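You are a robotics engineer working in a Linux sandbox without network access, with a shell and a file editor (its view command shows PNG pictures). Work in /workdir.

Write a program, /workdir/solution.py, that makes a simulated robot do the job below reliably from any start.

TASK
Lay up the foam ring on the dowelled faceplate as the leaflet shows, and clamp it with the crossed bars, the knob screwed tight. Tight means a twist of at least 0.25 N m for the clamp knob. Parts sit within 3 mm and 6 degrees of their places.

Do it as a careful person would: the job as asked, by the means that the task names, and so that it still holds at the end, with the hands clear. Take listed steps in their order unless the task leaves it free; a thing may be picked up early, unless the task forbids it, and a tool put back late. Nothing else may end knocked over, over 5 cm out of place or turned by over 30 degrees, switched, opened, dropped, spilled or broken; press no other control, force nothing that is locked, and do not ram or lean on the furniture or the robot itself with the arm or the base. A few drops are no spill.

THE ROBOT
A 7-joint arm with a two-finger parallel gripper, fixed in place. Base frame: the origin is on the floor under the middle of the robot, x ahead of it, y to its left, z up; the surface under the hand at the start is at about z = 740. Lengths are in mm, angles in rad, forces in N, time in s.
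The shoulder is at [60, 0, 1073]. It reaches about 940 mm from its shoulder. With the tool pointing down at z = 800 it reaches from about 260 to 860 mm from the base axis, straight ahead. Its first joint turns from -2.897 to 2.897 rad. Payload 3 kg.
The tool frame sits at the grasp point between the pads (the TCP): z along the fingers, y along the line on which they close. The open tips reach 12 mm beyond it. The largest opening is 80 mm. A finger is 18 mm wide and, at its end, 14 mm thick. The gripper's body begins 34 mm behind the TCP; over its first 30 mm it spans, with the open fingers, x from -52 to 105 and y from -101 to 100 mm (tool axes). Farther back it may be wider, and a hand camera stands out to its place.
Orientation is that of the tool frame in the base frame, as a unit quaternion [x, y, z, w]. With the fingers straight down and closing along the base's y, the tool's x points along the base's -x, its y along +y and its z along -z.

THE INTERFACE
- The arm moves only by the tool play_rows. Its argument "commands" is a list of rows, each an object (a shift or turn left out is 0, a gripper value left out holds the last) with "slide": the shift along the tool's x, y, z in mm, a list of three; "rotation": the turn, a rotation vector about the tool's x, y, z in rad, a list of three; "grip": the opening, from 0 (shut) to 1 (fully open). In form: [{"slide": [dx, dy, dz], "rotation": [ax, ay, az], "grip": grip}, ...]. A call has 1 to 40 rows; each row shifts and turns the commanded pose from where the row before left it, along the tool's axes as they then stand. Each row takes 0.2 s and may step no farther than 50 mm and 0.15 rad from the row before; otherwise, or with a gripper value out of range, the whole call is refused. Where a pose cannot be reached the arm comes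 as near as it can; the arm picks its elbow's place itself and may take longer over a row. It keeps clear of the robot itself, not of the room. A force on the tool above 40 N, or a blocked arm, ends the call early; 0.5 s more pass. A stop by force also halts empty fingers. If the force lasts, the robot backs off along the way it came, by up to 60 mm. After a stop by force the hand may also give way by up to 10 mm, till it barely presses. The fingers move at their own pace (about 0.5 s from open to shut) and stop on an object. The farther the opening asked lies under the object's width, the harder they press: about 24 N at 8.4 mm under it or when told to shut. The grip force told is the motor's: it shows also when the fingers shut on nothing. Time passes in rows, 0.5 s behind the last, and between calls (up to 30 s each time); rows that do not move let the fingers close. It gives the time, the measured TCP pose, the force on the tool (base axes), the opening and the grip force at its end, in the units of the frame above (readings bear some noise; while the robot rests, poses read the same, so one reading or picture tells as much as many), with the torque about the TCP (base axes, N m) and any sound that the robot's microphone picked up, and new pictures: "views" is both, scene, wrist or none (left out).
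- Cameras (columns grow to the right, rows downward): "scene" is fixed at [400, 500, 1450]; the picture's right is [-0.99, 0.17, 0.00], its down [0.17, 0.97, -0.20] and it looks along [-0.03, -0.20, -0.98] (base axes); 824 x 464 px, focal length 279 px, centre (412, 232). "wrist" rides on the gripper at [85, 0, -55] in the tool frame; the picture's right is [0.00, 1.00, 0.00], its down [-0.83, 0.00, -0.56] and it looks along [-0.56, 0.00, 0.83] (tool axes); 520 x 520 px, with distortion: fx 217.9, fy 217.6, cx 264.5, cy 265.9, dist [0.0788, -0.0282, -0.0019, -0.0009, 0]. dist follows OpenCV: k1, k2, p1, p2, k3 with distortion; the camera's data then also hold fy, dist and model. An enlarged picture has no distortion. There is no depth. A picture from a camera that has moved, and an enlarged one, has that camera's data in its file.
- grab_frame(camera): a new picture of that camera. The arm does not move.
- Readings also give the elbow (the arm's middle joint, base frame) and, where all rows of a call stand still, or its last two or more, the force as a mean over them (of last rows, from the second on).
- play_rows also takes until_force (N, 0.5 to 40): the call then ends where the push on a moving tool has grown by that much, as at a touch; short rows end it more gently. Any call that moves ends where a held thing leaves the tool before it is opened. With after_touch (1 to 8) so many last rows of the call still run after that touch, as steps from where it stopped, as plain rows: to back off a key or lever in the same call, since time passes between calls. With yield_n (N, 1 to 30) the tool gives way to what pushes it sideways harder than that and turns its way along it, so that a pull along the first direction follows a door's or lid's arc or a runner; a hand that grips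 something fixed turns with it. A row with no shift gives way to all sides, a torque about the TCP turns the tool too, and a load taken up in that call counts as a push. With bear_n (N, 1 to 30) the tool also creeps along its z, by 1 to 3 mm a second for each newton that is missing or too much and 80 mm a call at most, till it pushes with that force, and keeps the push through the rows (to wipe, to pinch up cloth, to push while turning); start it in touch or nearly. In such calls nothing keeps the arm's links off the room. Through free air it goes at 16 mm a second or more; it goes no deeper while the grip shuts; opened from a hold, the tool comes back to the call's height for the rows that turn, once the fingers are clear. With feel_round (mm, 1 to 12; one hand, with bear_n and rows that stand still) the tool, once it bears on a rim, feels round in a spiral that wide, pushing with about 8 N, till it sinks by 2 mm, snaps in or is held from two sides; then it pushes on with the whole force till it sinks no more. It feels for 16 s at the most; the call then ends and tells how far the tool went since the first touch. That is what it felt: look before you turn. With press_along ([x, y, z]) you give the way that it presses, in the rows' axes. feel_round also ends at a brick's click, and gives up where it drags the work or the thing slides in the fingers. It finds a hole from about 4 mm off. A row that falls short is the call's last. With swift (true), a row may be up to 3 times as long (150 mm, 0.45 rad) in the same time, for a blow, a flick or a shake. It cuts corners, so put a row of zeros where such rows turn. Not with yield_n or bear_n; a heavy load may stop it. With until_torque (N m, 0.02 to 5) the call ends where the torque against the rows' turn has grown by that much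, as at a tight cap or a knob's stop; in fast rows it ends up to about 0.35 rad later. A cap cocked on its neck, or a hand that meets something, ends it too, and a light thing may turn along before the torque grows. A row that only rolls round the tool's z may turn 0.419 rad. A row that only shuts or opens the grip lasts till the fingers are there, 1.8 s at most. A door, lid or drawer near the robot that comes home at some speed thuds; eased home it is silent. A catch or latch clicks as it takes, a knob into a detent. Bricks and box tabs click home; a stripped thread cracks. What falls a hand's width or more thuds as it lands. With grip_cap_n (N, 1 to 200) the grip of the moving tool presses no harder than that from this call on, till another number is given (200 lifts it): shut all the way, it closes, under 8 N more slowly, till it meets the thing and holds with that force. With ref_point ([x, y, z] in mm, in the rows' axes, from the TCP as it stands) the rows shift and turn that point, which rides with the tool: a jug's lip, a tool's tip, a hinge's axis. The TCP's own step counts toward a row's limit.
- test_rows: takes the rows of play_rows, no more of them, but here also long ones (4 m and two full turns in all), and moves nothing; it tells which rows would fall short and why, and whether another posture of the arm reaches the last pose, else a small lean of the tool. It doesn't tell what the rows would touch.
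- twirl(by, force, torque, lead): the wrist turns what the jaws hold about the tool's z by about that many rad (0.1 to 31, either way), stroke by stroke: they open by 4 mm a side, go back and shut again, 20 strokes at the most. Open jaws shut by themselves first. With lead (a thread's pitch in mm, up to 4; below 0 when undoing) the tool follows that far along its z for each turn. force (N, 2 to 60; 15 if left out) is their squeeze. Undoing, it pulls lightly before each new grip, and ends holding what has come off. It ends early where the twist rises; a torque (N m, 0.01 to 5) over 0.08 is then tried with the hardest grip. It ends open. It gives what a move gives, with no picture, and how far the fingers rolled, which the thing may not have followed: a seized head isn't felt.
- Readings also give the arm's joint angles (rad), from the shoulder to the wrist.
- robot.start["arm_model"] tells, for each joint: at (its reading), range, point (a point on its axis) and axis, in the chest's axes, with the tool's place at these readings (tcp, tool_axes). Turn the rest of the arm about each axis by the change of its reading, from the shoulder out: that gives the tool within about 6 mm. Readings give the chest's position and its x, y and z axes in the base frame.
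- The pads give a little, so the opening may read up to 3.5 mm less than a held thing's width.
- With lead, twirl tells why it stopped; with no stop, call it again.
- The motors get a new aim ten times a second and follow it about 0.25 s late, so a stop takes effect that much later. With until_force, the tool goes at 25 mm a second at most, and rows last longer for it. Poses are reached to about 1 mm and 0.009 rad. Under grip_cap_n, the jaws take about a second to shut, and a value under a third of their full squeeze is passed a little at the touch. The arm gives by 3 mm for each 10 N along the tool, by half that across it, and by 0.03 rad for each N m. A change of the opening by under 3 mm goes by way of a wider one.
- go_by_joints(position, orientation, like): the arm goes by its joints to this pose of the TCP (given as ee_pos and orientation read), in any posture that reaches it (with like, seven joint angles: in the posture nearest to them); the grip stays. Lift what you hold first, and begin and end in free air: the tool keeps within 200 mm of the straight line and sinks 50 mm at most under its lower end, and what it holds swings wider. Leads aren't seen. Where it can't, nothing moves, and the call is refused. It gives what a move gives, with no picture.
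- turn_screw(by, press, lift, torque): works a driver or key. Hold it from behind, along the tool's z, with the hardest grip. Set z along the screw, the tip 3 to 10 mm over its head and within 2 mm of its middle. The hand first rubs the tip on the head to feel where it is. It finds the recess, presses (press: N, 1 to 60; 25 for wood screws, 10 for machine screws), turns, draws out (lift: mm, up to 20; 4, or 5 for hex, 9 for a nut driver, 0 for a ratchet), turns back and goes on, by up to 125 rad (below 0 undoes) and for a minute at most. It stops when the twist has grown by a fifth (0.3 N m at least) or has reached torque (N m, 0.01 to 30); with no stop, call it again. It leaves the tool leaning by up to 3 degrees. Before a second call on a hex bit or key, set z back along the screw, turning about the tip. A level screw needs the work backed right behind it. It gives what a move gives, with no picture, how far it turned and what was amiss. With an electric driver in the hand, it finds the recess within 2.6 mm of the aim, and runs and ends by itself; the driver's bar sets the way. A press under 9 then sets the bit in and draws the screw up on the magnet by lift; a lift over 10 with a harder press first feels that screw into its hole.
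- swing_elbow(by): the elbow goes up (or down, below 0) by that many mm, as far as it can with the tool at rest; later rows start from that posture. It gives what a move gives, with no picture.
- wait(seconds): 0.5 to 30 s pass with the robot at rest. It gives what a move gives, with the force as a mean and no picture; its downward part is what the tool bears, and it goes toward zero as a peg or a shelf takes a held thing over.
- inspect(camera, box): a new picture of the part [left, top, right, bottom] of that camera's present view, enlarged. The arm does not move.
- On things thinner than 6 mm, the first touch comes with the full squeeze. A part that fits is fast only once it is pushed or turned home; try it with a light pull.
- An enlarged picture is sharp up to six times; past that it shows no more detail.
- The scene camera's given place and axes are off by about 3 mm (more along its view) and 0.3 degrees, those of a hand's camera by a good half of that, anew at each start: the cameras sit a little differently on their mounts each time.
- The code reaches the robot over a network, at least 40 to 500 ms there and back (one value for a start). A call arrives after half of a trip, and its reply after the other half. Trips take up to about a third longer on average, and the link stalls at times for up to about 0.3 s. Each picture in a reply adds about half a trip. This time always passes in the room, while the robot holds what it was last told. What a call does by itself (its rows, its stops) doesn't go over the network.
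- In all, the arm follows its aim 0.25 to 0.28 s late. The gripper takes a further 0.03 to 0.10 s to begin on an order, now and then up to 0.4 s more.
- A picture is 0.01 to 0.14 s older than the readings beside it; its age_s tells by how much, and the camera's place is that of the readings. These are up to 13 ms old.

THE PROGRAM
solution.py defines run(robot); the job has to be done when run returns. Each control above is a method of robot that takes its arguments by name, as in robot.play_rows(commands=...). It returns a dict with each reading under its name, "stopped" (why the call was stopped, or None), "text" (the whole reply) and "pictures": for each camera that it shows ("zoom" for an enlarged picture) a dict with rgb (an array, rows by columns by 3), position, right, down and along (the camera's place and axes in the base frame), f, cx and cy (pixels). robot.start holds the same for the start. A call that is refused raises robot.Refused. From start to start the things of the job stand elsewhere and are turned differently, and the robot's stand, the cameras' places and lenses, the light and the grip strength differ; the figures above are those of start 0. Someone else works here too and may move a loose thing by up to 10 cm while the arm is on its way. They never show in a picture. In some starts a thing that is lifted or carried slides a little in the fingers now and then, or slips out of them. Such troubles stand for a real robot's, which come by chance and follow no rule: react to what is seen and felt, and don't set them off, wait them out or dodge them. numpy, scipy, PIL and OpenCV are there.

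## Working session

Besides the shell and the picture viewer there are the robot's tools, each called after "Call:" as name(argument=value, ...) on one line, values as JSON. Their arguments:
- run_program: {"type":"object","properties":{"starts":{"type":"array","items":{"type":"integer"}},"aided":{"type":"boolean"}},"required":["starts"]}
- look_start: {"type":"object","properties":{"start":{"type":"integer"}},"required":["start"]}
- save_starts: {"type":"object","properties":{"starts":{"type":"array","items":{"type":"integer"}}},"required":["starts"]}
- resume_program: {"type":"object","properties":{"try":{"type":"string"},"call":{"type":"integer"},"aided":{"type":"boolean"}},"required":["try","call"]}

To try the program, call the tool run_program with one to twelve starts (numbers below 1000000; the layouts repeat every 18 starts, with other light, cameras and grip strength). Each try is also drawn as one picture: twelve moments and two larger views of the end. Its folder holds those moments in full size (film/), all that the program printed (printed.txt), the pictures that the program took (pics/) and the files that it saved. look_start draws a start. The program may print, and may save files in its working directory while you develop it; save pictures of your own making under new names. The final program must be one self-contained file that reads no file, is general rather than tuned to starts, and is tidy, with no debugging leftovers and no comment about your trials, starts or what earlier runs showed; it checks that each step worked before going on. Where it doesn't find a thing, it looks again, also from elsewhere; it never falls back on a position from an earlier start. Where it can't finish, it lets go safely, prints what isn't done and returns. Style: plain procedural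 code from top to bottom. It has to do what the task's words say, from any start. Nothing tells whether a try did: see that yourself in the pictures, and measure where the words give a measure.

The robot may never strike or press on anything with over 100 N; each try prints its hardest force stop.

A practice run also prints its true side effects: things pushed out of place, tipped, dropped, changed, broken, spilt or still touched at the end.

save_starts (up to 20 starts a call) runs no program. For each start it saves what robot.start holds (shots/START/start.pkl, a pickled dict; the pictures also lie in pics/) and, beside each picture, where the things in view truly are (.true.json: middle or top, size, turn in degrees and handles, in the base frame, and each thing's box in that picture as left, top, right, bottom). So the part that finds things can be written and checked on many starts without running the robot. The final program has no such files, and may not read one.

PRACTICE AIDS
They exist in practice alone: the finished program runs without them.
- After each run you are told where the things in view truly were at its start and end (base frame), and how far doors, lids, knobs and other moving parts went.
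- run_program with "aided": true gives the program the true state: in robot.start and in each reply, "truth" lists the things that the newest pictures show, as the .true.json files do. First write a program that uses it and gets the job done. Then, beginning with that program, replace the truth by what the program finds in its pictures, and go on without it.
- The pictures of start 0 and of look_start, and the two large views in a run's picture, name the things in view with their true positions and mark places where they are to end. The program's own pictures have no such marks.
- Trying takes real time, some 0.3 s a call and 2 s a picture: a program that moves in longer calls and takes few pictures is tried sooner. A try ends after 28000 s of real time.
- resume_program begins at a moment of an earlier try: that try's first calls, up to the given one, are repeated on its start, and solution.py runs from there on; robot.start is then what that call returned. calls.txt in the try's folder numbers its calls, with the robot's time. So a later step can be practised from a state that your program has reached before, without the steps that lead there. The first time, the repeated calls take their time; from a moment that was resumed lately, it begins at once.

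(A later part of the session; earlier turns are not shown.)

```bash
cd /workdir; cat src/c_vision.py
```

```text
# ---------------------------------------------------------------- pictures

def make_view(picture, on_hand):
    """An undistorted picture with its camera, its colour gradients and the mask of what the hand leaves free."""
    placed = pose(picture['position'])
    placed[:3, :3] = Rotation.from_matrix(np.c_[picture['right'], picture['down'], picture['along']]).as_matrix()
    rgb = np.asarray(picture['rgb'], np.float32)
    smooth = cv2.GaussianBlur(rgb / np.median(rgb), (0, 0), 0.8)
    view = dict(given=placed, camera=placed @ job['mount'] if on_hand else placed, f=picture['f'],
                centre=np.array([picture['cx'], picture['cy']]) - 0.5,
                log=np.log(cv2.GaussianBlur(rgb, (0, 0), 0.7) + 3),
                dx=cv2.Sobel(smooth, cv2.CV_32F, 1, 0) / 8, dy=cv2.Sobel(smooth, cv2.CV_32F, 0, 1) / 8,
                free=np.zeros(rgb.shape[:2], np.float32), solids=placed_parts())
    view['noise'] = max(0.003, float(np.median(np.linalg.norm(view['dx'], axis=2))))
    view['free'][2:-2, 2:-2] = 1
    if on_hand:
        view['free'][max(0, int(picture['cy'] + 0.78 * picture['f'])):] = 0
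        for low, high in finger_boxes(job['reading']['opening']):
            pixels = project(view, apply(tool_now(), corners(np.subtract(low, 1), np.add(high, 1))))[0]
            cv2.fillConvexPoly(view['free'], cv2.convexHull(np.round(pixels).astype(np.int32)), 0)
    return view


def take_view(points=None):
    """A picture from the hand's camera, enlarged to these points."""
    box = [0, 0, 520, 520]
    if points is not None:
        seen = (apply(inverse(tool_now()), points) - CAMERA_PLACE) @ CAMERA_AXES.T
        pixels = np.clip(265 + 222 * seen[:, :2] / np.maximum(seen[:, 2:], 10), 0, (520, 455))
        half = np.clip(np.ptp(pixels, axis=0).max() / 2 + 8, 45, 260)
        centre = np.clip((pixels.min(0) + pixels.max(0)) / 2, half, 520 - half)
        box = [int(v) for v in (*(centre - half), *(centre + half))]
    return make_view(job['robot'].inspect(camera='wrist', box=box)['pictures']['zoom'], True)


def surroundings(kind, where, margin):
    points = apply(where, EDGES[kind][::5, :3])
    return np.vstack([points + shift for shift in margin * np.vstack([np.eye(3)[:2], -np.eye(3)[:2]])])


def project(view, points, camera=None):
    camera = view['camera'] if camera is None else camera
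    seen = (points - camera[:3, 3]) @ camera[:3, :3]
    depth = np.maximum(seen[..., 2], 1.0)
    return view['centre'] + view['f'] * seen[..., :2] / depth[..., None], depth


def eye_of(view):
    return view['camera'][:3, 3]


def along_ray(eye, points, z):
    """Where the lines of sight through these points meet the level plane at z."""
    return eye + (points - eye) * (z - eye[2]) / (points[..., 2:] - eye[2])


def sample(image, pixels):
    pixels = np.clip(pixels, -9, 9999).astype(np.float32)
    return cv2.remap(image, pixels[..., 0], pixels[..., 1], cv2.INTER_LINEAR)


def on_plane(view, image, grid, z):
    """The image as it lies on the level plane at z, at the grid's points."""
    return sample(image, project(view, np.dstack([grid, np.full(grid.shape[:2], z)]))[0])


def make_grid(centre, half, cell):
    steps = np.arange(-np.ceil(half / cell), np.ceil(half / cell) + 1) * cell
    return np.stack(np.meshgrid(centre[0] + steps, centre[1] + steps), -1)


# ---------------------------------------------------------------- fitting a shape to the edges in a picture

def open_edges(view, kind, where):
    """The shape's edge samples that none of the picture's solids hides. The knob's sides count only from the side."""
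    edges, eye = EDGES[kind], apply(inverse(where), eye_of(view))
    if kind == 'knob' and abs(eye[2]) > 0.45 * np.linalg.norm(eye):
        edges = edges[edges[:, 11] != 0]
    points = apply(where, edges[:, :3])
    sight = eye_of(view) - points
    rays = points + sight / np.linalg.norm(sight, axis=1)[:, None] * np.arange(3.0, 130, 4)[:, None, None]
    hidden = np.zeros(len(points), bool)
    for other, place in view['solids']:
        hidden |= (solid_distance(other, place, rays) < 0.5).any(1)
    return edges[~hidden]


def match_edges(view, edges, where, span):
    """For each visible sample of the edges: the picture's best edge within span mm, and how far off it lies."""
    if len(edges) < 8:
        return None
    axes = where[:3, :3].T
    points = apply(where, edges[:, :3])
    sight = eye_of(view) - points
    sight /= np.linalg.norm(sight, axis=1)[:, None]
    side, cap = (edges[:, 6:9] @ axes * sight).sum(1), (edges[:, 9:12] @ axes * sight).sum(1)
    facing = np.where(edges[:, 11] == 0, np.abs(side) < 0.066, np.maximum(side, cap) > 0.1)
    pixels, depth = project(view, points)
    seen = facing & (depth > 15) & (sample(view['free'], pixels[None])[0] > 0.9)
    if seen.sum() < 8:
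        return None
    pixels, scale = pixels[seen], view['f'] / depth[seen]
    along = project(view, points[seen] + 0.2 * edges[seen, 3:6] @ axes)[0] - pixels
    along /= np.linalg.norm(along, axis=1)[:, None] + 1e-9
    across = np.c_[-along[:, 1], along[:, 0]]
    reach = np.maximum(span * scale, 1.5)
    steps = np.linspace(-1, 1, 2 * int(np.clip(reach.max(), 8, 40)) + 1)
    probes = pixels[:, None] + across[:, None] * (reach[:, None] * steps)[..., None]
    dx, dy = sample(view['dx'], probes), sample(view['dy'], probes)
    slope = [np.linalg.norm(dx * d[:, :1, None] + dy * d[:, 1:, None], axis=2) for d in (across, along)]
    strength = (slope[0] - 0.7 * slope[1]) * sample(view['free'], probes)
    peaks = (strength[:, 1:-1] >= strength[:, :-2]) & (strength[:, 1:-1] >= strength[:, 2:])
    best = 1 + np.argmax(peaks * np.sqrt(np.maximum(strength[:, 1:-1], 0)) * np.exp(-steps[1:-1] ** 2), axis=1)
    row = np.arange(len(best))
    before, peak, after = (strength[row, best + i] for i in (-1, 0, 1))
    between = np.clip((after - before) / (2 * (2 * peak - before - after) + 1e-9), -0.5, 0.5)
    off = (steps[best] + between * (steps[1] - steps[0])) * reach
    found = peaks[row, best - 1] & (peak > 2.5 * view['noise'])
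    return dict(seen=seen, points=edges[seen, :3][found], pixels=(pixels + across * off[:, None])[found],
                across=across[found], spread=np.maximum(0.35 * span * scale, 0.5)[found],
                agrees=found & (np.abs(off) < np.maximum(0.6 * scale, 0.9)))


def edge_misfit(view, match, where, camera=None):
    pixels = project(view, apply(where, match['points']), camera)[0]
    return ((pixels - match['pixels']) * match['across']).sum(1) / match['spread']


def robust_solve(misfit, values, leeway):
    """A few steps of least squares that ignore outliers; each value is held to zero within its leeway."""
    free = np.flatnonzero(leeway)
    nudges = np.eye(len(values))[free] * leeway * 1e-3
    values = values.copy()
    for _ in range(3):
        errors = misfit(values)
        slopes = np.array([(misfit(values + nudge) - errors) / 1e-3 for nudge in nudges])
        weighted = slopes / (1 + errors ** 2)
        step = np.linalg.solve(weighted @ slopes.T + np.eye(len(free)), weighted @ errors + values[free] / leeway[free])
        values[free] -= step * leeway[free]
    return values


def fit_shape(view, kind, guess, leeway, spans=SPANS):
    """Fits the pose, free by leeway (shifts and turns, z up). Gives it with the share of edges met."""
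    before, values, where = flat(*middle(kind, guess), yaw_of(guess)), np.zeros(6), guess
    after, edges = inverse(before) @ guess, open_edges(view, kind, guess)
    for span in spans:
        match = match_edges(view, edges, where, span)
        if match is None or len(match['points']) < 8:
            return where, 0.0
        values = robust_solve(lambda v: edge_misfit(view, match, before @ pose(v[:3], v[3:]) @ after),
                              values, np.array(leeway, float))
        where = before @ pose(values[:3], values[3:]) @ after
    return where, edges_met(view, kind, where)


def edges_met(view, kind, where):
    match = match_edges(view, open_edges(view, kind, where), where, 1.0)
    least = 0.25 * np.count_nonzero(EDGES[kind][:, 11])
    return 0.0 if match is None else match['agrees'].sum() / max(len(match['agrees']), least)


def fit_lying(view, kind, guess, spans=SPANS):
    """Fits a loose part at the guess's height and tilt and, unless it is plainly upright on the table, also freed."""
    where, met = fit_shape(view, kind, guess, (10, 10, 0, 0, 0, 0.2), spans)
    if kind == 'knob' and met < 0.85:
        other, other_met = fit_shape(view, kind, turned_over(eye_of(view), where), (10, 10, 0, 0, 0, 0.2), spans)
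        if other_met > met + 0.08:
            where, met = other, other_met
    if not is_plain_upright(kind, where) or kind not in ROUNDS and 0.3 < met < 0.85:
        other, other_met = fit_shape(view, kind, where, (8, 8, 4, 0.15, 0.15, 0.15), spans)
        if other_met > met + 0.08 and above_table(kind, other) > -5:
            where, met = other, other_met
    return where, met


def turned_over(eye, knob):
    """The knob's pose the other way up, with its star on the same line of sight."""
    other = knob @ pose((0, 0, -HEIGHT['knob']), (np.pi, 0, 0))
    stars = [apply(where, (0, 0, -KNOB_STAR / 2)) for where in (knob, other)]
    return shifted(other, along_ray(eye, stars[0], stars[1][2]) - stars[1])


# ---------------------------------------------------------------- finding things

def grey_of(view, grid):
    """The table's colour: the median of the duller half of what lies at the grid's points."""
    colours = on_plane(view, view['log'], grid, job['table'])[on_plane(view, view['free'], grid, job['table']) > 0.9]
    tint = np.linalg.norm(colours - colours.mean(1, keepdims=True), axis=1)
    return np.median(colours[tint <= np.median(tint)], axis=0)


def colour_map(view, kind, grey):
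    """For each pixel, from 0 to 1: how much it looks like this kind of part."""
    colours = view['log'] - grey
    red, blue = colours[..., 0] - colours[..., 1], colours[..., 2] - colours[..., 1]
    saturation = np.hypot(red, blue)
    if kind == 'knob':
        return np.clip((-0.4 - colours.mean(2)) / 0.25, 0, 1) * np.clip((0.35 - saturation) / 0.1, 0, 1)
    if kind == 'washer':
        return np.clip((0.2 - saturation) / 0.05, 0, 1) * np.clip((colours.mean(2) + 0.7) / 0.2, 0, 1)
    hue, least, most = COLOURS[kind]
    off_hue = np.abs((np.degrees(np.arctan2(blue, red)) - hue + 180) % 360 - 180)
    width = 20 if kind in ('plain', 'prop', 'plate') else 30
    in_range = np.minimum(saturation / least - 0.8, 1.2 - saturation / most) / 0.25
    return np.clip(np.minimum((width - off_hue) / 8, in_range), 0, 1)


def best_places(score, count, least, window):
    peaks = np.argwhere((score == ndimage.maximum_filter(score, window)) & (score > least))
    return sorted(map(tuple, peaks), key=lambda index: -score[index])[:count]


def outline_guesses(view, kind, colour, grid, bottom, top):
    """Poses at which the part's outline fits the patches that have its colour both at its top and at its foot."""
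    cell = grid[0, 1, 0] - grid[0, 0, 0]
    free = np.minimum(on_plane(view, view['free'], grid, top), on_plane(view, view['free'], grid, bottom + 3))
    filled = np.minimum(on_plane(view, colour, grid, top), on_plane(view, colour, grid, bottom + 3))
    filled = filled * free + 0.25 * (1 - free)
    patch = make_grid((0, 0), (ROUNDS.get(kind) or (120 if kind == 'plate' else 100)) + 15, cell)
    turns = np.radians(np.arange(0, 360 if kind in SEGMENTS else 180 if kind in BARS else 1, 5))
    scores = []
    for turn in turns:
        own = patch @ flat(0, 0, 0, turn)[:2, :2] + own_middle(kind)[:2]
        distance = outline_distance(kind, own[..., 0], own[..., 1])
        inside, border = distance < -1, (distance > 2) & (distance < 14)
        scores.append(cv2.filter2D(filled, -1, (inside / inside.sum() - border / border.sum()).astype(np.float32)))
    scores = np.array(scores)
    return [flat(*grid[index], top, turns[scores[:, index[0], index[1]].argmax()]) @ pose(-own_middle(kind))
            for index in best_places(scores.max(0), 6, 0.4, int(50 / cell))]


def ring_guesses(view, kind, centre, half, top):
    """Poses at which the picture shows the round part's rim with the hole inside it."""
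    grid = make_grid(centre, half, 1.25)
    shade = cv2.GaussianBlur(on_plane(view, view['log'].mean(2), grid, top), (0, 0), 0.7)
    dx, dy = cv2.Sobel(shade, cv2.CV_32F, 1, 0) / 8, cv2.Sobel(shade, cv2.CV_32F, 0, 1) / 8
    score = on_plane(view, view['free'], grid, top)
    for radius in (ROUNDS[kind], STUD_HOLE):
        total = np.zeros_like(shade)
        for angle in np.arange(24) * np.pi / 12:
            x, y, _ = direction(angle).astype(np.float32)
            slope = np.clip(np.abs(dx * x + dy * y) - 0.7 * np.abs(dy * x - dx * y), 0, 0.03) / 0.03
            total += np.roll(slope, (-round(radius * y / 1.25), -round(radius * x / 1.25)), (0, 1))
        score = score * total / 24
    return [flat(*grid[index], top) for index in best_places(score, 8, 0.12, 15)]


def colour_share(view, kind, colour, where):
    """How much of the visible top face, or of a toppled part's core, has the part's colour."""
    own = make_grid(own_middle(kind), 100 if kind not in ROUNDS else 20, 4.0).reshape(-1, 2)
    own = own[(outline_distance(kind, *own.T) < -3) & (np.hypot(*own.T) > 8)]
    depth = HEIGHT[kind] * np.resize((0.3, 0.5, 0.7), len(own)) * is_toppled(kind, where)
    pixels = project(view, apply(where, np.c_[own, -depth]))[0][None]
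    free = sample(view['free'], pixels)
    return (sample(colour, pixels) * free).sum() / max(free.sum(), 0.6 * len(own))


def looks_right(view, kind, colour, where, least=0.6):
    """Tells whether the part's colour fills it. The glossy knob may mirror the light; then its edges must tell."""
    return colour_share(view, kind, colour, where) > least or kind == 'knob' and edges_met(view, kind, where) > 0.75


def is_in_dark_stretch(view, colour, place):
    """Tells whether the knob's colour goes on round this place, as on the floor beyond the table."""
    ring = project(view, arc_edge(place, 55, 40)[:, :3])[0][None]
    return sample(colour * view['free'], ring).sum() > 0.15 * sample(view['free'], ring).sum()


def is_behind_leaflet(view, place):
    if job['leaflet'] is None:
        return False
    ends = apply(inverse(job['leaflet']), [eye_of(view), place])
    behind = ends[:, 0] - LEAFLET_SLOPE * ends[:, 2]
    return behind[1] > 0 and abs(np.interp(0, behind, ends[:, 1])) < LEAFLET_HALF + 5


def is_open_table(view, place):
    """Tells whether the picture shows the table at this place, rather than the plate or the leaflet."""
    return not is_behind_leaflet(view, place) and not is_over_plate(place, 5) and polar(place)[0] < 1000


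def overlap(kind, a, b):
    """Tells whether these two poses of a part take up much the same room."""
    return np.mean(solid_distance(kind, a, apply(b, POINTS[kind])) < 6) > 0.3


def upright_guesses(view, kind, colour, centre, half, level):
    """Rough poses of parts of this kind that stand upright at that level."""
    guesses, top = [], level + HEIGHT[kind]
    if kind in ('washer', 'knob'):
        guesses += ring_guesses(view, kind, centre, half, top)
    if kind != 'washer':
        guesses += outline_guesses(view, kind, colour, make_grid(centre, half, 3.0), level, top)
    return guesses


def is_look_alike(view, kind, points):
    """Tells whether the picture shows a known loose part of this kind's colour at most of these points."""
    for part in job['parts']:
        if COLOURS.get(part['kind'], part['kind']) == COLOURS.get(kind, kind):
            on_top = along_ray(eye_of(view), points, part['pose'][2, 3])
            if np.mean(solid_distance(part['kind'], part['pose'], on_top) < 8) > 0.7:
                return True
    return False


def ways_to_lie(kind):
    """How the part may lie after a fall, as (roll, pitch)."""
    if kind in ROUNDS:
        return [(0, pitch) for pitch in ((0.8, np.pi / 2, np.pi) if kind == 'knob' else (0.4, 0.8, 1.2, np.pi / 2))]
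    turns = [(0.25, 0), (0, 0.25), (0.5, 0), (0, 0.5), (0.5, 0.5), (0.5, -0.5), (0, 1.0)]
    turns.append((np.pi / 2, 0) if kind in BARS else (0, np.pi / 2))
    return [(sign * roll, sign * pitch) for roll, pitch in turns for sign in (-1, 1)]


def levels_near(place):
    """The heights at which a part may have come to rest round this place."""
    tops = {job['table'] + 23 * round((where[2, 3] - job['table']) / 23) for _, where in solids_near(place)}
    return sorted(tops | {job['table']})


def tilted_guesses(view, kind, colour, centre, half):
    """Rough poses at which the part, toppled or leaning on something, fits the patches of its colour."""
    own = POINTS[kind].mean(0)
    grid, size = make_grid(centre, half, 3.0), np.linalg.norm(POINTS[kind] - own, axis=1).max()
    filled = ndimage.grey_closing(on_plane(view, colour * view['free'], grid, job['table'] + 20), 5)
    patches = cv2.GaussianBlur(filled, (0, 0), size / 8) - cv2.GaussianBlur(filled, (0, 0), size / 2)
    guesses = []
    for index in best_places(patches, 8, 0.15, int(size / 3)):
        place, fits = np.r_[grid[index], job['table'] + 20], []
        if (is_look_alike(view, kind, place[None]) or is_behind_leaflet(view, place)
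                or kind == 'knob' and is_in_dark_stretch(view, colour, place)):
            continue
        yaws = np.arange(24) * np.pi / 12
        for (roll, pitch), yaw, level in itertools.product(ways_to_lie(kind), yaws, levels_near(place)):
            turned = flat(0, 0, 0, yaw) @ pose(turn=(roll, pitch, 0)) @ pose(-own)
            guess = shifted(turned, along_ray(eye_of(view), place, level - apply(turned, POINTS[kind])[:, 2].min()))
            if colour_share(view, kind, colour, guess) > 0.6:
                fits.append(fit_shape(dict(view, solids=[]), kind, guess, (10, 10, 0, 0, 0, 0.2), (10, 5, 2.5)))
        guesses += [where for where, _ in sorted(fits, key=lambda fit: -fit[1])[:15]]
    return guesses


def could_rest(kind, where):
    """Tells whether the part so placed is neither sunk into another thing nor, beside the plate, in the air."""
    points, place = apply(where, POINTS[kind]), middle(kind, where)
    gaps = points[:, 2] - job['table']
    for solid in solids_near(place):
        gaps = np.minimum(gaps, solid_distance(*solid, points))
    return np.mean(gaps < -5) < 0.05 and (gaps.min() < 5 or is_over_plate(place, 20)) and within_table(place) > -150


def fallen_fits(view, kind, colour, centre, half):
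    """Fits, as (pose, share of edges met), of a part that has fallen on its side, on another part or on the plate."""
    guesses = tilted_guesses(view, kind, colour, centre, half)
    for level in {job['table'] + 23, job['plate'][2, 3] + DOWEL_HEIGHT, *levels_near(job['plate'][:3, 3])}:
        guesses += upright_guesses(view, kind, colour, centre, half, level)
    fits = [fit_lying(dict(view, solids=solids_near(middle(kind, guess))), kind, guess) for guess in guesses]
    return [(where, met - 0.06) for where, met in fits
            if met > 0.66 and could_rest(kind, where) and not is_look_alike(view, kind, apply(where, POINTS[kind]))
            and not is_behind_leaflet(view, middle(kind, where)) and looks_right(view, kind, colour, where)
            and sum(apart(kind, where, mirage) < 6 for mirage in job['mirages']) < 2]


def find_parts(view, kind, centre, half, fallen):
    """The poses of the loose parts of this kind within half of the centre, if asked also of a fallen one."""
    colour = colour_map(view, kind, job['grey'])
    fits = [fit_lying(view, kind, guess) for guess in upright_guesses(view, kind, colour, centre, half, job['table'])]
    fits = [(where, met) for where, met in fits if is_open_table(view, middle(kind, where))]
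    if fallen:
        fits += sorted(fallen_fits(view, kind, colour, centre, half), key=lambda fit: -fit[1])[:1]
    found = []
    for where, met in sorted(fits, key=lambda fit: -fit[1]):
        if met > 0.6 and looks_right(view, kind, colour, where) and not any(overlap(kind, where, b) for b in found):
            found.append(where)
    return found


def find_leaflet(view):
    """Finds the leaflet's foot, a long straight step up to white, and turns the plate's frame to point its x there."""
    own = np.stack(np.meshgrid(np.arange(210.0, 420, 2), np.arange(-440.0, 441, 4)), -1)
    best, plates = 0.2, [job['plate'] @ flat(0, 0, 0, quarter * np.pi / 2) for quarter in range(4)]
    for plate, skew in itertools.product(plates, np.linspace(-0.08, 0.08, 17)):
        if plate[:3, 0] @ direction(polar(plate[:3, 3])[1]) < 0:
            continue
        frame = plate @ flat(0, 0, -PLATE_HEIGHT, skew)
        grid = own @ frame[:2, :2].T + frame[:2, 3]
        colours = on_plane(view, view['log'], grid, job['table']) - job['grey']
        free, light = on_plane(view, view['free'], grid, job['table']), colours.mean(2)
        white = (np.ptp(colours, axis=2) < 0.2) & (light > 0.1)
        step = np.clip((light[:, 5:] - light[:, :-5]) / 0.15, 0, 1) * white[:, 5:]
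        plain = np.linalg.norm(colours[:, 5:] - colours[:, :-5], axis=2) < 0.1
        score = ndimage.uniform_filter1d((step - 0.5 * plain) * free[:, 5:] * free[:, :-5], int(LEAFLET_HALF / 2), 0,
                                         mode='constant')
        if score.max() > best:
            row, column = np.unravel_index(score.argmax(), score.shape)
            best, job['plate'], job['leaflet'] = score.max(), plate, frame @ pose((*own[row, column + 2], 0))
```

```bash
cd /workdir; cat src/d_plate.py src/e_plan.py
```

```text
# ---------------------------------------------------------------- the faceplate and the table

def plate_guesses(view):
    grid = make_grid((300, 0), 800, 6.0)
    near = grid[np.hypot(*(grid - (500, 0)).transpose(2, 0, 1)) < 600][None, ::5]
    colour = colour_map(view, 'plate', grey_of(view, near))
    top = job['table'] + PLATE_HEIGHT
    return [guess for guess in outline_guesses(view, 'plate', colour, grid, top - 8, top)
            if 300 < polar(guess[:3, 3])[0] < 750]


def plate_stand(plate, turn, pitch, distance, aside):
    """The pose for looking at the plate with the wrist turned and pitched so, from that far off and that far aside."""
    tool = tool_down((0, 0, 0), polar(plate[:3, 3])[1] + turn, pitch)
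    focus = CAMERA_PLACE + np.array([aside, -0.15 * distance, distance]) @ CAMERA_AXES
    return shifted(tool, plate[:3, 3] + 70 * UP - apply(tool, focus))


def fit_plate(view, guess):
    """Fits the plate by its rim, and then its turn by the dowels' tips."""
    rim = fit_shape(view, 'rim', guess, (30, 30, 10, 0, 0, 0), WIDE_SPANS)[0]
    shade = view['log'][..., 1]
    turns = np.radians(np.arange(-45, 45, 0.5))
    tips = np.array([apply(rim @ flat(0, 0, 0, turn), np.c_[DOWELS, np.full(8, DOWEL_HEIGHT)]) for turn in turns])
    light = cv2.GaussianBlur(shade, (0, 0), 4) - cv2.GaussianBlur(shade, (0, 0), 9)
    score = np.minimum(sample(light, project(view, tips)[0]), 0.15).sum(1)
    fits = [fit_shape(view, 'plate', rim @ flat(0, 0, 0, turns[index]), (3, 3, 4, 0.01, 0.01, 0.05), FINE_SPANS)
            for index in best_places(score, 4, -9, 7)]
    where = max(fits, key=lambda fit: fit[1])[0]
    return where, edges_met(view, 'tips', where)


def calibrate(views, fits):
    """Solves for the plate's pose and the camera's seat on its mount, from views all round the plate."""
    first = flat(*fits[0][:3, 3], yaw_of(fits[0]))
    values = np.zeros(10)
    for span in (2.0, 1.2, 0.8):
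        matches = [match_edges(view, EDGES['plate'], fit, span) for view, fit in zip(views, fits)]

        def misfit(v):
            plate, mount = first @ flat(*v[:4]), pose(v[4:7], v[7:])
            return np.concatenate([edge_misfit(view, match, plate, view['given'] @ mount)
                                   for view, match in zip(views, matches)])

        for _ in range(4):
            values = robust_solve(misfit, values, np.array([20, 20, 20, 0.1, 1.5, 1.5, 2, 0.002, 0.002, 0.002]))
    job['plate'], job['mount'] = first @ flat(*values[:4]), pose(values[4:7], values[7:])
    job['table'] = job['plate'][2, 3] - PLATE_HEIGHT
    for view in views:
        view['camera'] = view['given'] @ job['mount']
    return min(edges_met(view, 'tips', job['plate']) for view in views)


def measure_plate(guess):
    views, fits = [], []
    for stand in PLATE_STANDS:
        go_to(plate_stand(guess, *stand), opening=80)
        view = take_view(surroundings('plate', guess, 20))
        where, met = fit_plate(view, guess)
        if met > 0.5:
            views.append(view)
            fits.append(where)
            guess = flat(*where[:3, 3], yaw_of(where))
        elif not views:
            return False
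    if len(views) < 5 or calibrate(views, fits) < 0.5:
        return False
    ring = arc_edge(job['plate'][:3, 3], PLATE_RADIUS + 25, 200)[None, :, :2]
    job['grey'] = np.median([grey_of(view, ring) for view in views], axis=0)
    return True


def look_over(place, height):
    """A wide picture of the table round this place, from about that height."""
    radius, azimuth = polar(place)
    tool = np.clip(radius - 0.25 * height + 70, 400, 660) * direction(azimuth) + SHOULDER
    go_to(tool_down((*tool[:2], job['table'] + height - 70), azimuth, 0.2), opening=80)
    return take_view()


def locate_plate():
    """Finds the plate in the scene camera's picture, or else by looking round with the hand's camera."""
    for azimuth in (None, 0.0, 0.8, -0.8, None):
        if azimuth is None:
            view = make_view(job['robot'].grab_frame(camera='scene')['pictures']['scene'], False)
        else:
            view = look_over(SHOULDER + 500 * direction(azimuth), 430)
        if any(measure_plate(guess) for guess in plate_guesses(view)[:2]):
            return True
    return False


def follow_plate():
    """Looks whether the plate is where it was, and measures it anew if not. Tells whether its place is known."""
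    before = job['plate']
    view = look_over(before[:3, 3], 330)
    if edges_met(view, 'plate', before) > 0.5:
        return True
    fits = [fit_shape(view, 'rim', shifted(before, (x, y, 0)), (30, 30, 0, 0, 0, 0), WIDE_SPANS)
            for x, y in itertools.product(range(-120, 121, 20), repeat=2)]
    if not measure_plate(max(fits, key=lambda fit: fit[1])[0]):
        return False
    turned = [job['plate'] @ flat(0, 0, 0, quarter * np.pi / 2) for quarter in range(4)]
    job['plate'] = min(turned, key=lambda plate: angle_between(plate, before))
    return True


def update_kind(view, kind, centre, half):
    eye, known = eye_of(view), [part for part in job['parts'] if part['kind'] == kind]
    for where in find_parts(view, kind, centre, half, is_lost(kind)):
        same = next((part for part in known if overlap(kind, part['pose'], where)), None)
        if same is None:
            job['parts'].append(dict(kind=kind, failures=0, pose=where, seen_from=eye))
        elif is_plain_upright(kind, same['pose']) or edges_met(view, kind, where) > edges_met(view, kind, same['pose']):
            same.update(pose=where, seen_from=eye)
    for part in known:
        points = apply(part['pose'], EDGES[kind][:, :3])
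        in_sight = sample(view['free'], project(view, points)[0][None]).mean() > 0.85
        gone = not looks_right(view, kind, colour_map(view, kind, job['grey']), part['pose'], 0.5)
        if part['seen_from'] is not eye and in_sight and (gone or edges_met(view, kind, part['pose']) < 0.3):
            forget(part)


def update_parts(view, centre, half):
    """Brings the list of loose parts up to date with what this picture shows round the centre."""
    for kind in kinds_left():
        was_lost = is_lost(kind)
        update_kind(view, kind, centre, half)
        if is_lost(kind) and not was_lost:
            update_kind(view, kind, centre, half)


def survey(enough):
    """Looks over the table, from high up and then from nearer, till enough() holds."""
    places = [(90, 0, 420), (90, 400, 420), (90, -400, 420)]
    places += [(ahead, side, 300) for ahead in (200, -40) for side in (0, 270, -270, 520, -520)]
    for ahead, side, height in places:
        place = apply(job['plate'], (ahead, side, 0))
        view = look_over(place, height)
        if job['leaflet'] is None and side == 0:
            find_leaflet(view)
        update_parts(view, place, 0.95 * height)
        if enough():
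            return True
    return False


# ---------------------------------------------------------------- planning

def stack_points():
    return np.vstack([apply(where, POINTS[kind]) for kind, where in placed_parts() + [('plate', job['plate'])]])


def everything_but(part):
    """Points on the plate, what is on it, the leaflet and the other loose parts."""
    points = [apply(other['pose'], POINTS[other['kind']]) for other in job['parts'] if other is not part]
    return np.vstack(points + [stack_points(), apply(job['leaflet'], POINTS['leaflet'])])


def obstacles(part, where):
    points = everything_but(part)
    return points[np.linalg.norm(points - middle(part['kind'], where), axis=1) < 340]


def hand_clearance(tool, opening, points):
    own = apply(inverse(tool), points)
    own = own[(np.abs(own - (25, 0, -80)) < (110, 130, 130)).all(1)]
    forearm = wrist_of(tool)[1]
    least = min(apply(tool, HAND_CORNERS)[:, 2].min() - job['table'] - 6,
                np.linalg.norm(points - forearm, axis=1).min(initial=forearm[2] - job['table']) - 58)
    if apply(tool, corners((-9, -opening / 2 - 14, 12), (9, opening / 2 + 14, 12)))[:, 2].min() < job['table']:
        return 0.0
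    for low, high in HAND_BOXES + finger_boxes(opening):
        outside = np.maximum(np.maximum(low - own, own - high), 0)
        least = min(least, np.sqrt((outside ** 2).sum(1).min(initial=1e4)))
    return least


def grip_width(kind):
    return SEGMENTS[kind][0] - RING_INNER + 0.6 if kind in SEGMENTS else 2 * ROUNDS.get(kind, BAR_HALF_WIDTH)


def grasps(kind):
    """The ways to hold the part, as (awkwardness, the tool's pose in the part's frame)."""
    z = GRASP_HEIGHT[kind]
    if kind in SEGMENTS:
        radius = (SEGMENTS[kind][0] + RING_INNER - 0.6) / 2
        holds = [(2 * angle ** 2 / 0.3, radius * direction(angle) + z * UP, angle + side * np.pi / 2)
                 for angle in np.linspace(-0.56, 0.56, 9) for side in (-1, 1)]
    elif kind in BARS:
        holds = [(abs(offset - 42) / 20, offset * direction(yaw) + z * UP, yaw)
                 for offset in (37, 42, 49, 56) for yaw in (0, np.pi)]
    else:
        holds = [(0.0, z * UP, yaw) for yaw in np.arange(24) * np.pi / 12]
    pitches = (0.0,) if kind == 'knob' else (0.0, -0.1, 0.1) if kind == 'washer' else PITCHES
    return [(cost + 4 * abs(pitch), tool_down(place, yaw, pitch)) for cost, place, yaw in holds for pitch in pitches]


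def free_seats(kind, where):
    """The poses, in the plate's frame, in which this part may be laid; a round one as it is turned now."""
    if kind in SEGMENTS:
        turns = np.arange(4) * np.pi / 2 + (0 if kind == 'cream' else np.pi / 4)
        seats = [flat(0, 0, SEAT[kind], turn) for turn in turns]
        return [seat for seat in seats if not any(np.allclose(seat, taken) for _, taken in job['placed'])]
    if kind in BARS:
        return [flat(0, 0, SEAT[kind], turn + (kind == 'plain') * np.pi / 2) for turn in (0, np.pi)]
    return [flat(0, 0, SEAT[kind], turn) for turn in np.arange(8) * np.pi / 4 + yaw_of(inverse(job['plate']) @ where)]


def seat_for(kind, where, grasp):
    """The free seat that the arm reaches most easily with this grasp, or None."""
    best, least = None, np.inf
    for seat in free_seats(kind, where):
        tool = job['plate'] @ seat @ grasp
        strain = abs(wrist_turn(tool) - np.mean(YAW_RANGE))
        if strain < least and all(in_reach(at_height(tool, job['plate'][2, 3] + z)) for z in (90, 190)):
            best, least = seat, strain
    return best


def room_to_pick(part, tool, points):
    """The hand's clearance in this grasp of the part; none where the arm cannot go there and lift."""
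    spare = 15.0 * part['failures']
    if not (in_reach(tool, spare) and in_reach(raised(tool, 140), spare)):
        return 0.0
    return hand_clearance(tool, grip_width(part['kind']) + APPROACH_GAP, points)


def plan_pick(part, where=None):
    """The best grasp of the part that the arm reaches, there and at a seat, with the hand clear: (cost, grasp)."""
    kind, where = part['kind'], part['pose'] if where is None else where
    best, points = (np.inf, None), obstacles(part, where)
    for cost, grasp in sorted(grasps(kind), key=lambda option: option[0]):
        if cost >= best[0] or is_toppled(kind, where):
            break
        tool = where @ grasp
        room = room_to_pick(part, tool, points)
        cost += 0.3 * max(0.0, 14 - room) + 0.5 * (not in_reach(tool, 15 * part['failures'] + 15)) + 4 * lean_of(tool)
        if room > 3.5 and cost < best[0] and seat_for(kind, where, grasp) is not None:
            best = (cost, grasp)
    return best


def slide_is_free(part, shift):
    """Tells whether the part can slide by this shift, clear of all else and within the stretch of the table in use."""
    kind, points = part['kind'], obstacles(part, shifted(part['pose'], shift / 2))
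    rooms = [solid_distance(kind, shifted(part['pose'], share * shift), points).min(initial=99)
             for share in np.linspace(0, 1, 6)]
    end = middle(kind, part['pose']) + shift
    return min(rooms) > min(6.0, rooms[0] - 0.5) and within_table(end) > 15


def press_spots(kind, where):
    if is_toppled(kind, where):
        points = apply(where, POINTS[kind])
        return [points[points[:, 2] > points[:, 2].max() - 1.5].mean(0)]
    if kind in SEGMENTS:
        return apply(where, [(SEGMENTS[kind][0] + RING_INNER) / 2 * direction(angle) for angle in (0, -0.35, 0.35)])
    return apply(where, [(offset, 0, 0) for offset in ((-32, 32, -60, 60) if kind in BARS else (0,))])


def plan_press(spots, yaw, shift, points, spare=5.0):
    """A pose in which the shut fingers' tips rest on one of the spots and can go on by this shift, or None."""
    leans, turns = (0.0, 0.2, 0.4, 0.6, -0.42, 0.8), np.radians((0, 180, 30, -30, 150, 210, 60, -60, 120, 240, 90, -90))
    for lean, spot, turn in itertools.product(leans, spots, turns):
        tool = tool_down(spot, yaw + turn, lean) @ pose((9 * np.sign(lean), 0, -12))
        ways = [shifted(tool, share * shift) for share in (0, 0.5, 1)]
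        if (all(in_reach(way, spare) and in_reach(raised(way, 140), spare) for way in ways)
                and all(hand_clearance(way, 0.0, points) > 5 for way in ways)):
            return tool
    return None


def side_grasps(part, where):
    """The ways open to hold a toppled round part so that pitching the hand tilts it: (the hand's pitch, grasp)."""
    kind = part['kind']
    points = np.vstack([obstacles(part, where), apply(where, POINTS[kind])])
    yaws = np.arctan2(where[1, 2], where[0, 2]) + np.arange(0, 2 * np.pi, np.pi if lean_of(where) > 0.2 else np.pi / 4)
    rolls, depths = ((0.0, 0.25, -0.25), (14, 61, 38)) if kind == 'prop' else ((0.0,), (7,))
    for rise, roll, depth, pitch, yaw in itertools.product((0, 6), rolls, depths, SIDE_PITCHES, yaws):
        spot, rolled = apply(where, (0, 0, -depth)), pose(turn=roll * direction(yaw))
        spot[2] = max(spot[2], job['table'] + 17)
        tool = shifted(rolled, spot) @ tool_down(max(rise, 26 * abs(roll)) * UP, yaw, pitch)
        if room_to_pick(part, tool, points) > 3.5:
            yield pitch, inverse(where) @ tool


def on_table(kind, held, tool):
    return raised(tool, -above_table(kind, tool @ held))


def righting_pitch(kind, held, goal):
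    """The hand's pitch that sets the held part on the table with about that tilt, as (miss, pitch), or None."""
    tools = {pitch: tool_down((600, 0, 0), np.pi * (pitch > 0), pitch) for pitch in np.arange(-0.9, 1.4, 0.03)}
    for miss, pitch in sorted((abs(tilt_of(kind, tool @ held) - goal), pitch) for pitch, tool in tools.items()):
        if miss < STEADY[kind] and hand_clearance(on_table(kind, held, tools[pitch]), 60, np.zeros((0, 3))) > 4:
            return max(miss, 0.1), pitch
    return None


def free_spots(part):
    """Places on the table with room round them, the roomiest first."""
    places = make_grid(job['plate'][:2, 3], 720, 30.0).reshape(-1, 2)
    places = np.array([place for place in places if within_table(place) > 40 and 330 < polar(place)[0] < 700])
    rooms = KDTree(everything_but(part)[:, :2]).query(places)[0]
    return [places[index] for index in np.argsort(-rooms)[:25] if rooms[index] > 40]


def set_down_poses(part, held, pitch, spots):
    """The poses in which the hand, so pitched, can set the held part down on one of these spots."""
    kind = part['kind']
    for spot in spots:
        points = obstacles(part, flat(*spot, job['table']))
        for turn in np.array((0, -1, 1, -2, 2, -3, 3, -4)) * 0.5 + 2.9 * (pitch > 0.3):
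            tool = on_table(kind, held, tool_down((*spot, 0), polar(spot)[1] + turn, pitch))
            if (in_reach(tool, 25) and in_reach(raised(tool, 180), 25) and hand_clearance(tool, 60, points) > 4
                    and solid_distance(kind, tool @ held, points).min(initial=99) > 20):
                yield tool


def plan_righting(part, where, spots):
    """A grasp of the toppled part and the tool's pose in which it then stands on one of the spots, or None.

    A knob that lies upside down is first brought onto its rim."""
    goal = np.pi / 2 if tilt_of(part['kind'], where) > 2.2 else 0.0
    holds = [grasp for _, grasp in itertools.islice(side_grasps(part, where), 60)]
    options = [(righting_pitch(part['kind'], inverse(grasp), goal), grasp) for grasp in holds]
    for (_, pitch), grasp in sorted((option for option in options if option[0]), key=lambda option: option[0][0]):
        for tool in set_down_poses(part, inverse(grasp), pitch, spots):
            return grasp, tool
    return None


def plan_moving(part, spots):
    """A grasp of the toppled part and the tool's pose for laying it where it can then be stood up, or None."""
    for pitch, grasp in itertools.islice(side_grasps(part, part['pose']), 2):
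        for tool in set_down_poses(part, inverse(grasp), pitch, spots[:8]):
            if plan_righting(part, tool @ inverse(grasp), spots[:8]) is not None:
                return grasp, tool
    return None


def pick_cost(part, where):
    if part['kind'] in ROUNDS and is_toppled(part['kind'], where):
        return 0.0 if any(side_grasps(part, where)) else np.inf
    return plan_pick(part, where)[0]


def plan_slide(part):
    """A shift that brings the part to where it can be picked, with the pose for pressing on it, or None.

    A segment or bar that stands on its edge is tipped over by such a shift."""
    kind, where = part['kind'], part['pose']
    toppled, spots = is_toppled(kind, where), press_spots(kind, where)
    tipping = toppled and kind not in ROUNDS
    angles = np.arctan2(-where[1, 2], -where[0, 2]) + np.array([0, np.pi]) if tipping else np.arange(16) * np.pi / 8
    best, least = None, np.inf
    for distance, angle in itertools.product((35,) if tipping else (15, 28, 45, 70, 100, 140), angles):
        shift = distance * direction(angle)
        if distance / 30 < least - 1e-6 and slide_is_free(part, shift):
            cost = distance / 30 + (0.0 if tipping else pick_cost(part, shifted(where, shift)))
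            if cost < least:
                shift = min(distance, 35 if toppled else 140) * direction(angle)
                points = obstacles(part, shifted(where, shift / 2))
                tool = plan_press(spots, polar(spots[0])[1], shift, points, 5 + 15.0 * part['failures'])
                if tool is not None:
                    best, least = (shift, tool), cost
    return best
```

```bash
cd /workdir; cat src/debug.py; cat ev.sh mkdrop.sh mkres.sh mkfirst.sh show.py vw.py
```

```text
# ---- development hooks
import pickle as _pickle, time as _time, sys as _sys, copy as _copy
np.set_printoptions(precision=2, suppress=True, linewidth=200)
_views, _log, _calls = [], [], [0]
def _say(*a):
    _log.append('%4d %6.1f ' % (_calls[0], job['reading']['t']) + ' '.join(str(x) for x in a))
def _state():
    s = {k: job[k] for k in job if k not in ('robot', 'reading', 'parts')}
    s['parts'] = [{k: p[k] for k in p if k != 'view'} for p in job['parts']]
    return _copy.deepcopy(s)
_make_view = make_view
def make_view(picture, on_hand):
    view = _make_view(picture, on_hand)
    view['n'] = len(_views)
    _views.append(dict(picture=dict(picture), on_hand=on_hand, reading={k: job['reading'][k] for k in ('t', 'ee_pos', 'orientation', 'opening')},
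                       job=_state(), call=_calls[0], fits=[], by=_sys._getframe(2).f_code.co_name))
    _views[-1]['picture']['rgb'] = cv2.imencode('.png', picture['rgb'])[1]
    _say('VIEW', view['n'], _views[-1]['by'])
    return view
_fit_shape = fit_shape
def fit_shape(view, kind, guess, *a, **k):
    where, met = _fit_shape(view, kind, guess, *a, **k)
    by = _sys._getframe(1).f_code.co_name
    if by == 'fit_lying':
        by = _sys._getframe(2).f_code.co_name
    if by not in ('find_parts', 'tilted_guesses', 'fallen_fits', 'fit_plate', 'follow_plate', 'fell_on_pins', 'reach_knob', '<listcomp>', '<genexpr>') and not (by == 'fit_held' and len(a[1]) < 5):
        _views[view['n']]['fits'].append((kind, guess, where, met))
        d = inverse(guess @ pose(own_middle(kind))) @ where @ pose(own_middle(kind))
        _say('  fit', by, kind, 'met %.2f' % met, d[:3, 3], np.degrees(turn_of(d)), 'at', middle(kind, where))
    return where, met
def _wrap(name, show):
    f = globals()[name]
    def g(*a, **k):
        r = f(*a, **k)
        t = show(r, *a, **k)
        if t is not None:
            _say(name, t)
        return r
    globals()[name] = g
def _err(target):
    t = tool_now()
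    return 'z %.1f err %s rot %s F %s' % (t[2, 3], t[:3, 3] - target[:3, 3], 1000 * turn_of(t @ inverse(target)), job['reading']['force'])
_wrap('creep', lambda r, target, *a: '%s %s' % (r, _err(target)))
_wrap('follow', lambda r, path, *a, **k: None if r or 'changed by as much' in str(job['reading']['stopped']) else 'SHORT %s | %s' % (_err(path[-1]), str(job['reading']['stopped'])[:50]))
_wrap('set_grip', lambda r, o: '%.1f -> %.1f' % (o, r))
_wrap('pick', lambda r, part, grasp: '%s %s lean %.2f turn %.2f r %.0f' % (part['kind'], r is not None, lean_of(grasp), wrist_turn(part['pose'] @ grasp), polar((part['pose'] @ grasp)[:3, 3])[0]))
_wrap('slide', lambda r, part, shift, tool: '%s %s lean %.2f' % (part['kind'], shift, lean_of(tool)))
_wrap('do_step', lambda r, kind: '%s %s ==========' % (kind, r))
_wrap('update_parts', lambda r, *a: 'missing %s n %d' % (missing_kinds(), len(job['parts'])))
_wrap('calibrate', lambda r, *a: 'met %.2f plate %s yaw %.2f mount %s %s' % (r, job['plate'][:3, 3], np.degrees(yaw_of(job['plate'])), job['mount'][:3, 3], 1000 * turn_of(job['mount'])))
_wrap('lower_onto_pins', lambda r, kind, tool, o: '%s entry %.1f %s' % (r, tool[2, 3] + entry_height(kind), _err(tool)))
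def _held(r, view, kind, held):
    if r is None: return 'NONE'
    _views[view['n']]['held'] = (kind, held, r)
    d = r @ inverse(held)
    if apart(kind, r, held) > 3:
        _views[view['n']]['fits'] = [(kind, None, tool_now() @ r, 0)]
        return 'SLID %s shift %s turn %s met %.2f' % (kind, d[:3, 3], np.degrees(turn_of(d)), edges_met(dict(view, solids=[]), kind, tool_now() @ r))
_wrap('fit_held', _held)
_wrap('is_seated', lambda r, *a: None if r else 'NOT SEATED')
_wrap('seen_on_seat', lambda r, *a: None if r else 'UNSEEN')
_wrap('fell_on_pins', lambda r, *a: 'FELL %s' % r)
_wrap('stand_up', lambda r, part: 'STAND UP tilt %.2f %s' % (tilt_of(part['kind'], part['pose']), r) if is_toppled(part['kind'], part['pose']) else None)
_wrap('plan_moving', lambda r, *a: 'MOVING %s' % (r is not None))
_wrap('first_hold', lambda r, *a: 'misjudged %s' % job['misjudged'])
_wrap('find_parts', lambda r, view, kind, c, h, fallen: 'FALLEN %s %s' % (kind, [(middle(kind, w), round(float(tilt_of(kind, w)), 2), round(float(edges_met(view, kind, w)), 2)) for w in r]) if fallen and not _views[view['n']]['fits'].extend((kind, w, w, 0) for w in r) else None)
_wrap('settle', lambda r, *a: 'SETTLE %s' % r)
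_wrap('put_back', lambda r, *a: 'PUT BACK')
_wrap('look_closely', lambda r, p: None if r else 'GONE ' + p['kind'])
_wrap('plate_in_place', lambda r, p: None if r else 'PLATE GONE')
_states = []
_do_step = do_step
def do_step(kind):
    _states.append((_calls[0], kind, _state()))
    return _do_step(kind)
_DROP, _STOP = [], 99
_go_to = go_to
def go_to(target, hanging=15.0, opening=None):
    if job.get('carried') and _DROP and _DROP[0][0] == job['carried'][0]['kind'] and _sys._getframe(1).f_code.co_name == 'bring_onto_pins':
        share = _DROP.pop(0)[1]
        top = at_height(job['aim'], travel_height(hanging))
        follow([top])
        if share:
            path = level_path(job['aim'], at_height(target, top[2, 3]))
            follow(path[:max(1, int(share * len(path)))])
        set_grip(70)
        job['robot'].wait(seconds=1); _say('DROPPED at', tool_now()[:3, 3])
        return False
    return _go_to(target, hanging, opening)
_steps_left = steps_left
_do_step2 = do_step
def do_step(kind):
    return len(job['placed']) < _STOP and _do_step2(kind)
_RESUME = None
if _RESUME:
    def look_round():
        _calls[0], _, state = _pickle.loads(_RESUME)
        job.update(state)
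        for p in job['parts']: p.setdefault('seen_from', p['pose'][:3, 3] + 300 * UP)
        return True
class _Robot:
    def __init__(self, robot):
        self._r, self.start, self.Refused = robot, robot.start, robot.Refused
    def __getattr__(self, name):
        def call(**k):
            r = getattr(self._r, name)(**k)
            _calls[0] += 1
            if 'feel_round' in k:
                _say('FEEL', repr(r['text']))
            if name == 'wait':
                _say('WAIT', job['reading']['ee_pos'], r['ee_pos'], job['reading']['joint angles'], r['joint angles'])
            if name == 'twirl':
                _say(name, k, {x: r[x] for x in r if x in ('ee_pos', 'force', 'ft_torque', 'opening', 'stopped', 'heard', 'strokes', 'fingers rolled')}, '')
            elif r.get('heard'):
                _say('HEARD', r['heard'])
            return r
        return call
_run = run
def run(robot):
    t0 = _time.process_time()
    try:
        _run(_Robot(robot))
    finally:
        _pickle.dump(_views, open('views.pkl', 'wb'))
        _pickle.dump(_states, open('states.pkl', 'wb'))
        open('log.txt', 'w').write('\n'.join(_log) + '\n')
        print('cpu', round(_time.process_time() - t0), 'views', len(_views), 'placed', len(job['placed']))
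_FIRST = None
if _FIRST:
    _look_round = look_round
    def look_round():
        r = _look_round()
        STEPS.remove(_FIRST); STEPS.insert(0, _FIRST)
        return r
    class _Done(Exception): pass
    _bring = bring_onto_pins
    def bring_onto_pins(kind, held, seat):
        if not _DROP:
            print('recovered all', kind, lean_of(held)); put_back(*job['carried']); raise _Done()
        return _bring(kind, held, seat)
    _run2 = run
    def run(robot):
        try: _run2(robot)
        except _Done: pass
for d in "$@"; do echo "== $d $(tail -1 /workdir/runs/$d/printed.txt)"; grep -E "SLID|DROPPED|MOVING|STAND|FALLEN|FELL|UNSEEN|SETTLE|NONE|NOT SEATED|PUT BACK|GONE|SHORT|HEARD|slide |lower_onto_pins False|do_step .* False" /workdir/runs/$d/log.txt | cut -c1-${W:-170} | head -${N:-14}; done
sh /workdir/mk.sh; sed -i "s/^_DROP, _STOP = .*/_DROP, _STOP = $1, $2/" /workdir/solution.py; grep -n "^_DROP, " /workdir/solution.py
python3 /workdir/resume.py $1 $2; sed -i "s/^_DROP, _STOP = .*/_DROP, _STOP = $3, ${4:-99}/" /workdir/solution.py
sh /workdir/mkdrop.sh "$2" 99; sed -i "s/^_FIRST = None/_FIRST = '$1'/" /workdir/solution.py
import sys
from off import *
V=vw.load(sys.argv[1]); ims=[]
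for i in map(int,sys.argv[4:]):
    x=V[i]; v=view_of(x); v['solids']=[]
    im=draw(x,v,[(f[0],f[2]) for f in x['fits'] if f[0]!='plate']); cv2.putText(im,str(i),(5,50),0,2,(255,0,0),3); ims.append(im)
vw.sheet(ims,'/workdir/pics/v.png',int(sys.argv[2]),int(sys.argv[3]))
import pickle,sys,cv2,numpy as np
def load(run):
    v=pickle.load(open(f'/workdir/runs/{run}/views.pkl','rb'))
    for x in v: x['picture']['rgb']=cv2.imdecode(x['picture']['rgb'],1)
    return v
def sheet(ims,out,n=4,size=400):
    ims=[cv2.resize(i,(size,size*i.shape[0]//i.shape[1]),interpolation=cv2.INTER_AREA) for i in ims]
    W=np.zeros((size*((len(ims)+n-1)//n),size*n,3),np.uint8)
    for j,i in enumerate(ims): W[(j//n)*size:(j//n)*size+i.shape[0],(j%n)*size:(j%n+1)*size]=i
    cv2.imwrite(out,W[...,::-1])
if __name__=='__main__':
    v=load(sys.argv[1]); idx=[int(a) for a in sys.argv[4:]] or range(len(v))
    ims=[]
    for i in idx:
        im=v[i]['picture']['rgb'].copy(); cv2.putText(im,str(i),(5,30),0,1,(255,0,0),2); ims.append(im)
    sheet(ims,'/workdir/pics/v.png',int(sys.argv[2]),int(sys.argv[3]))
```

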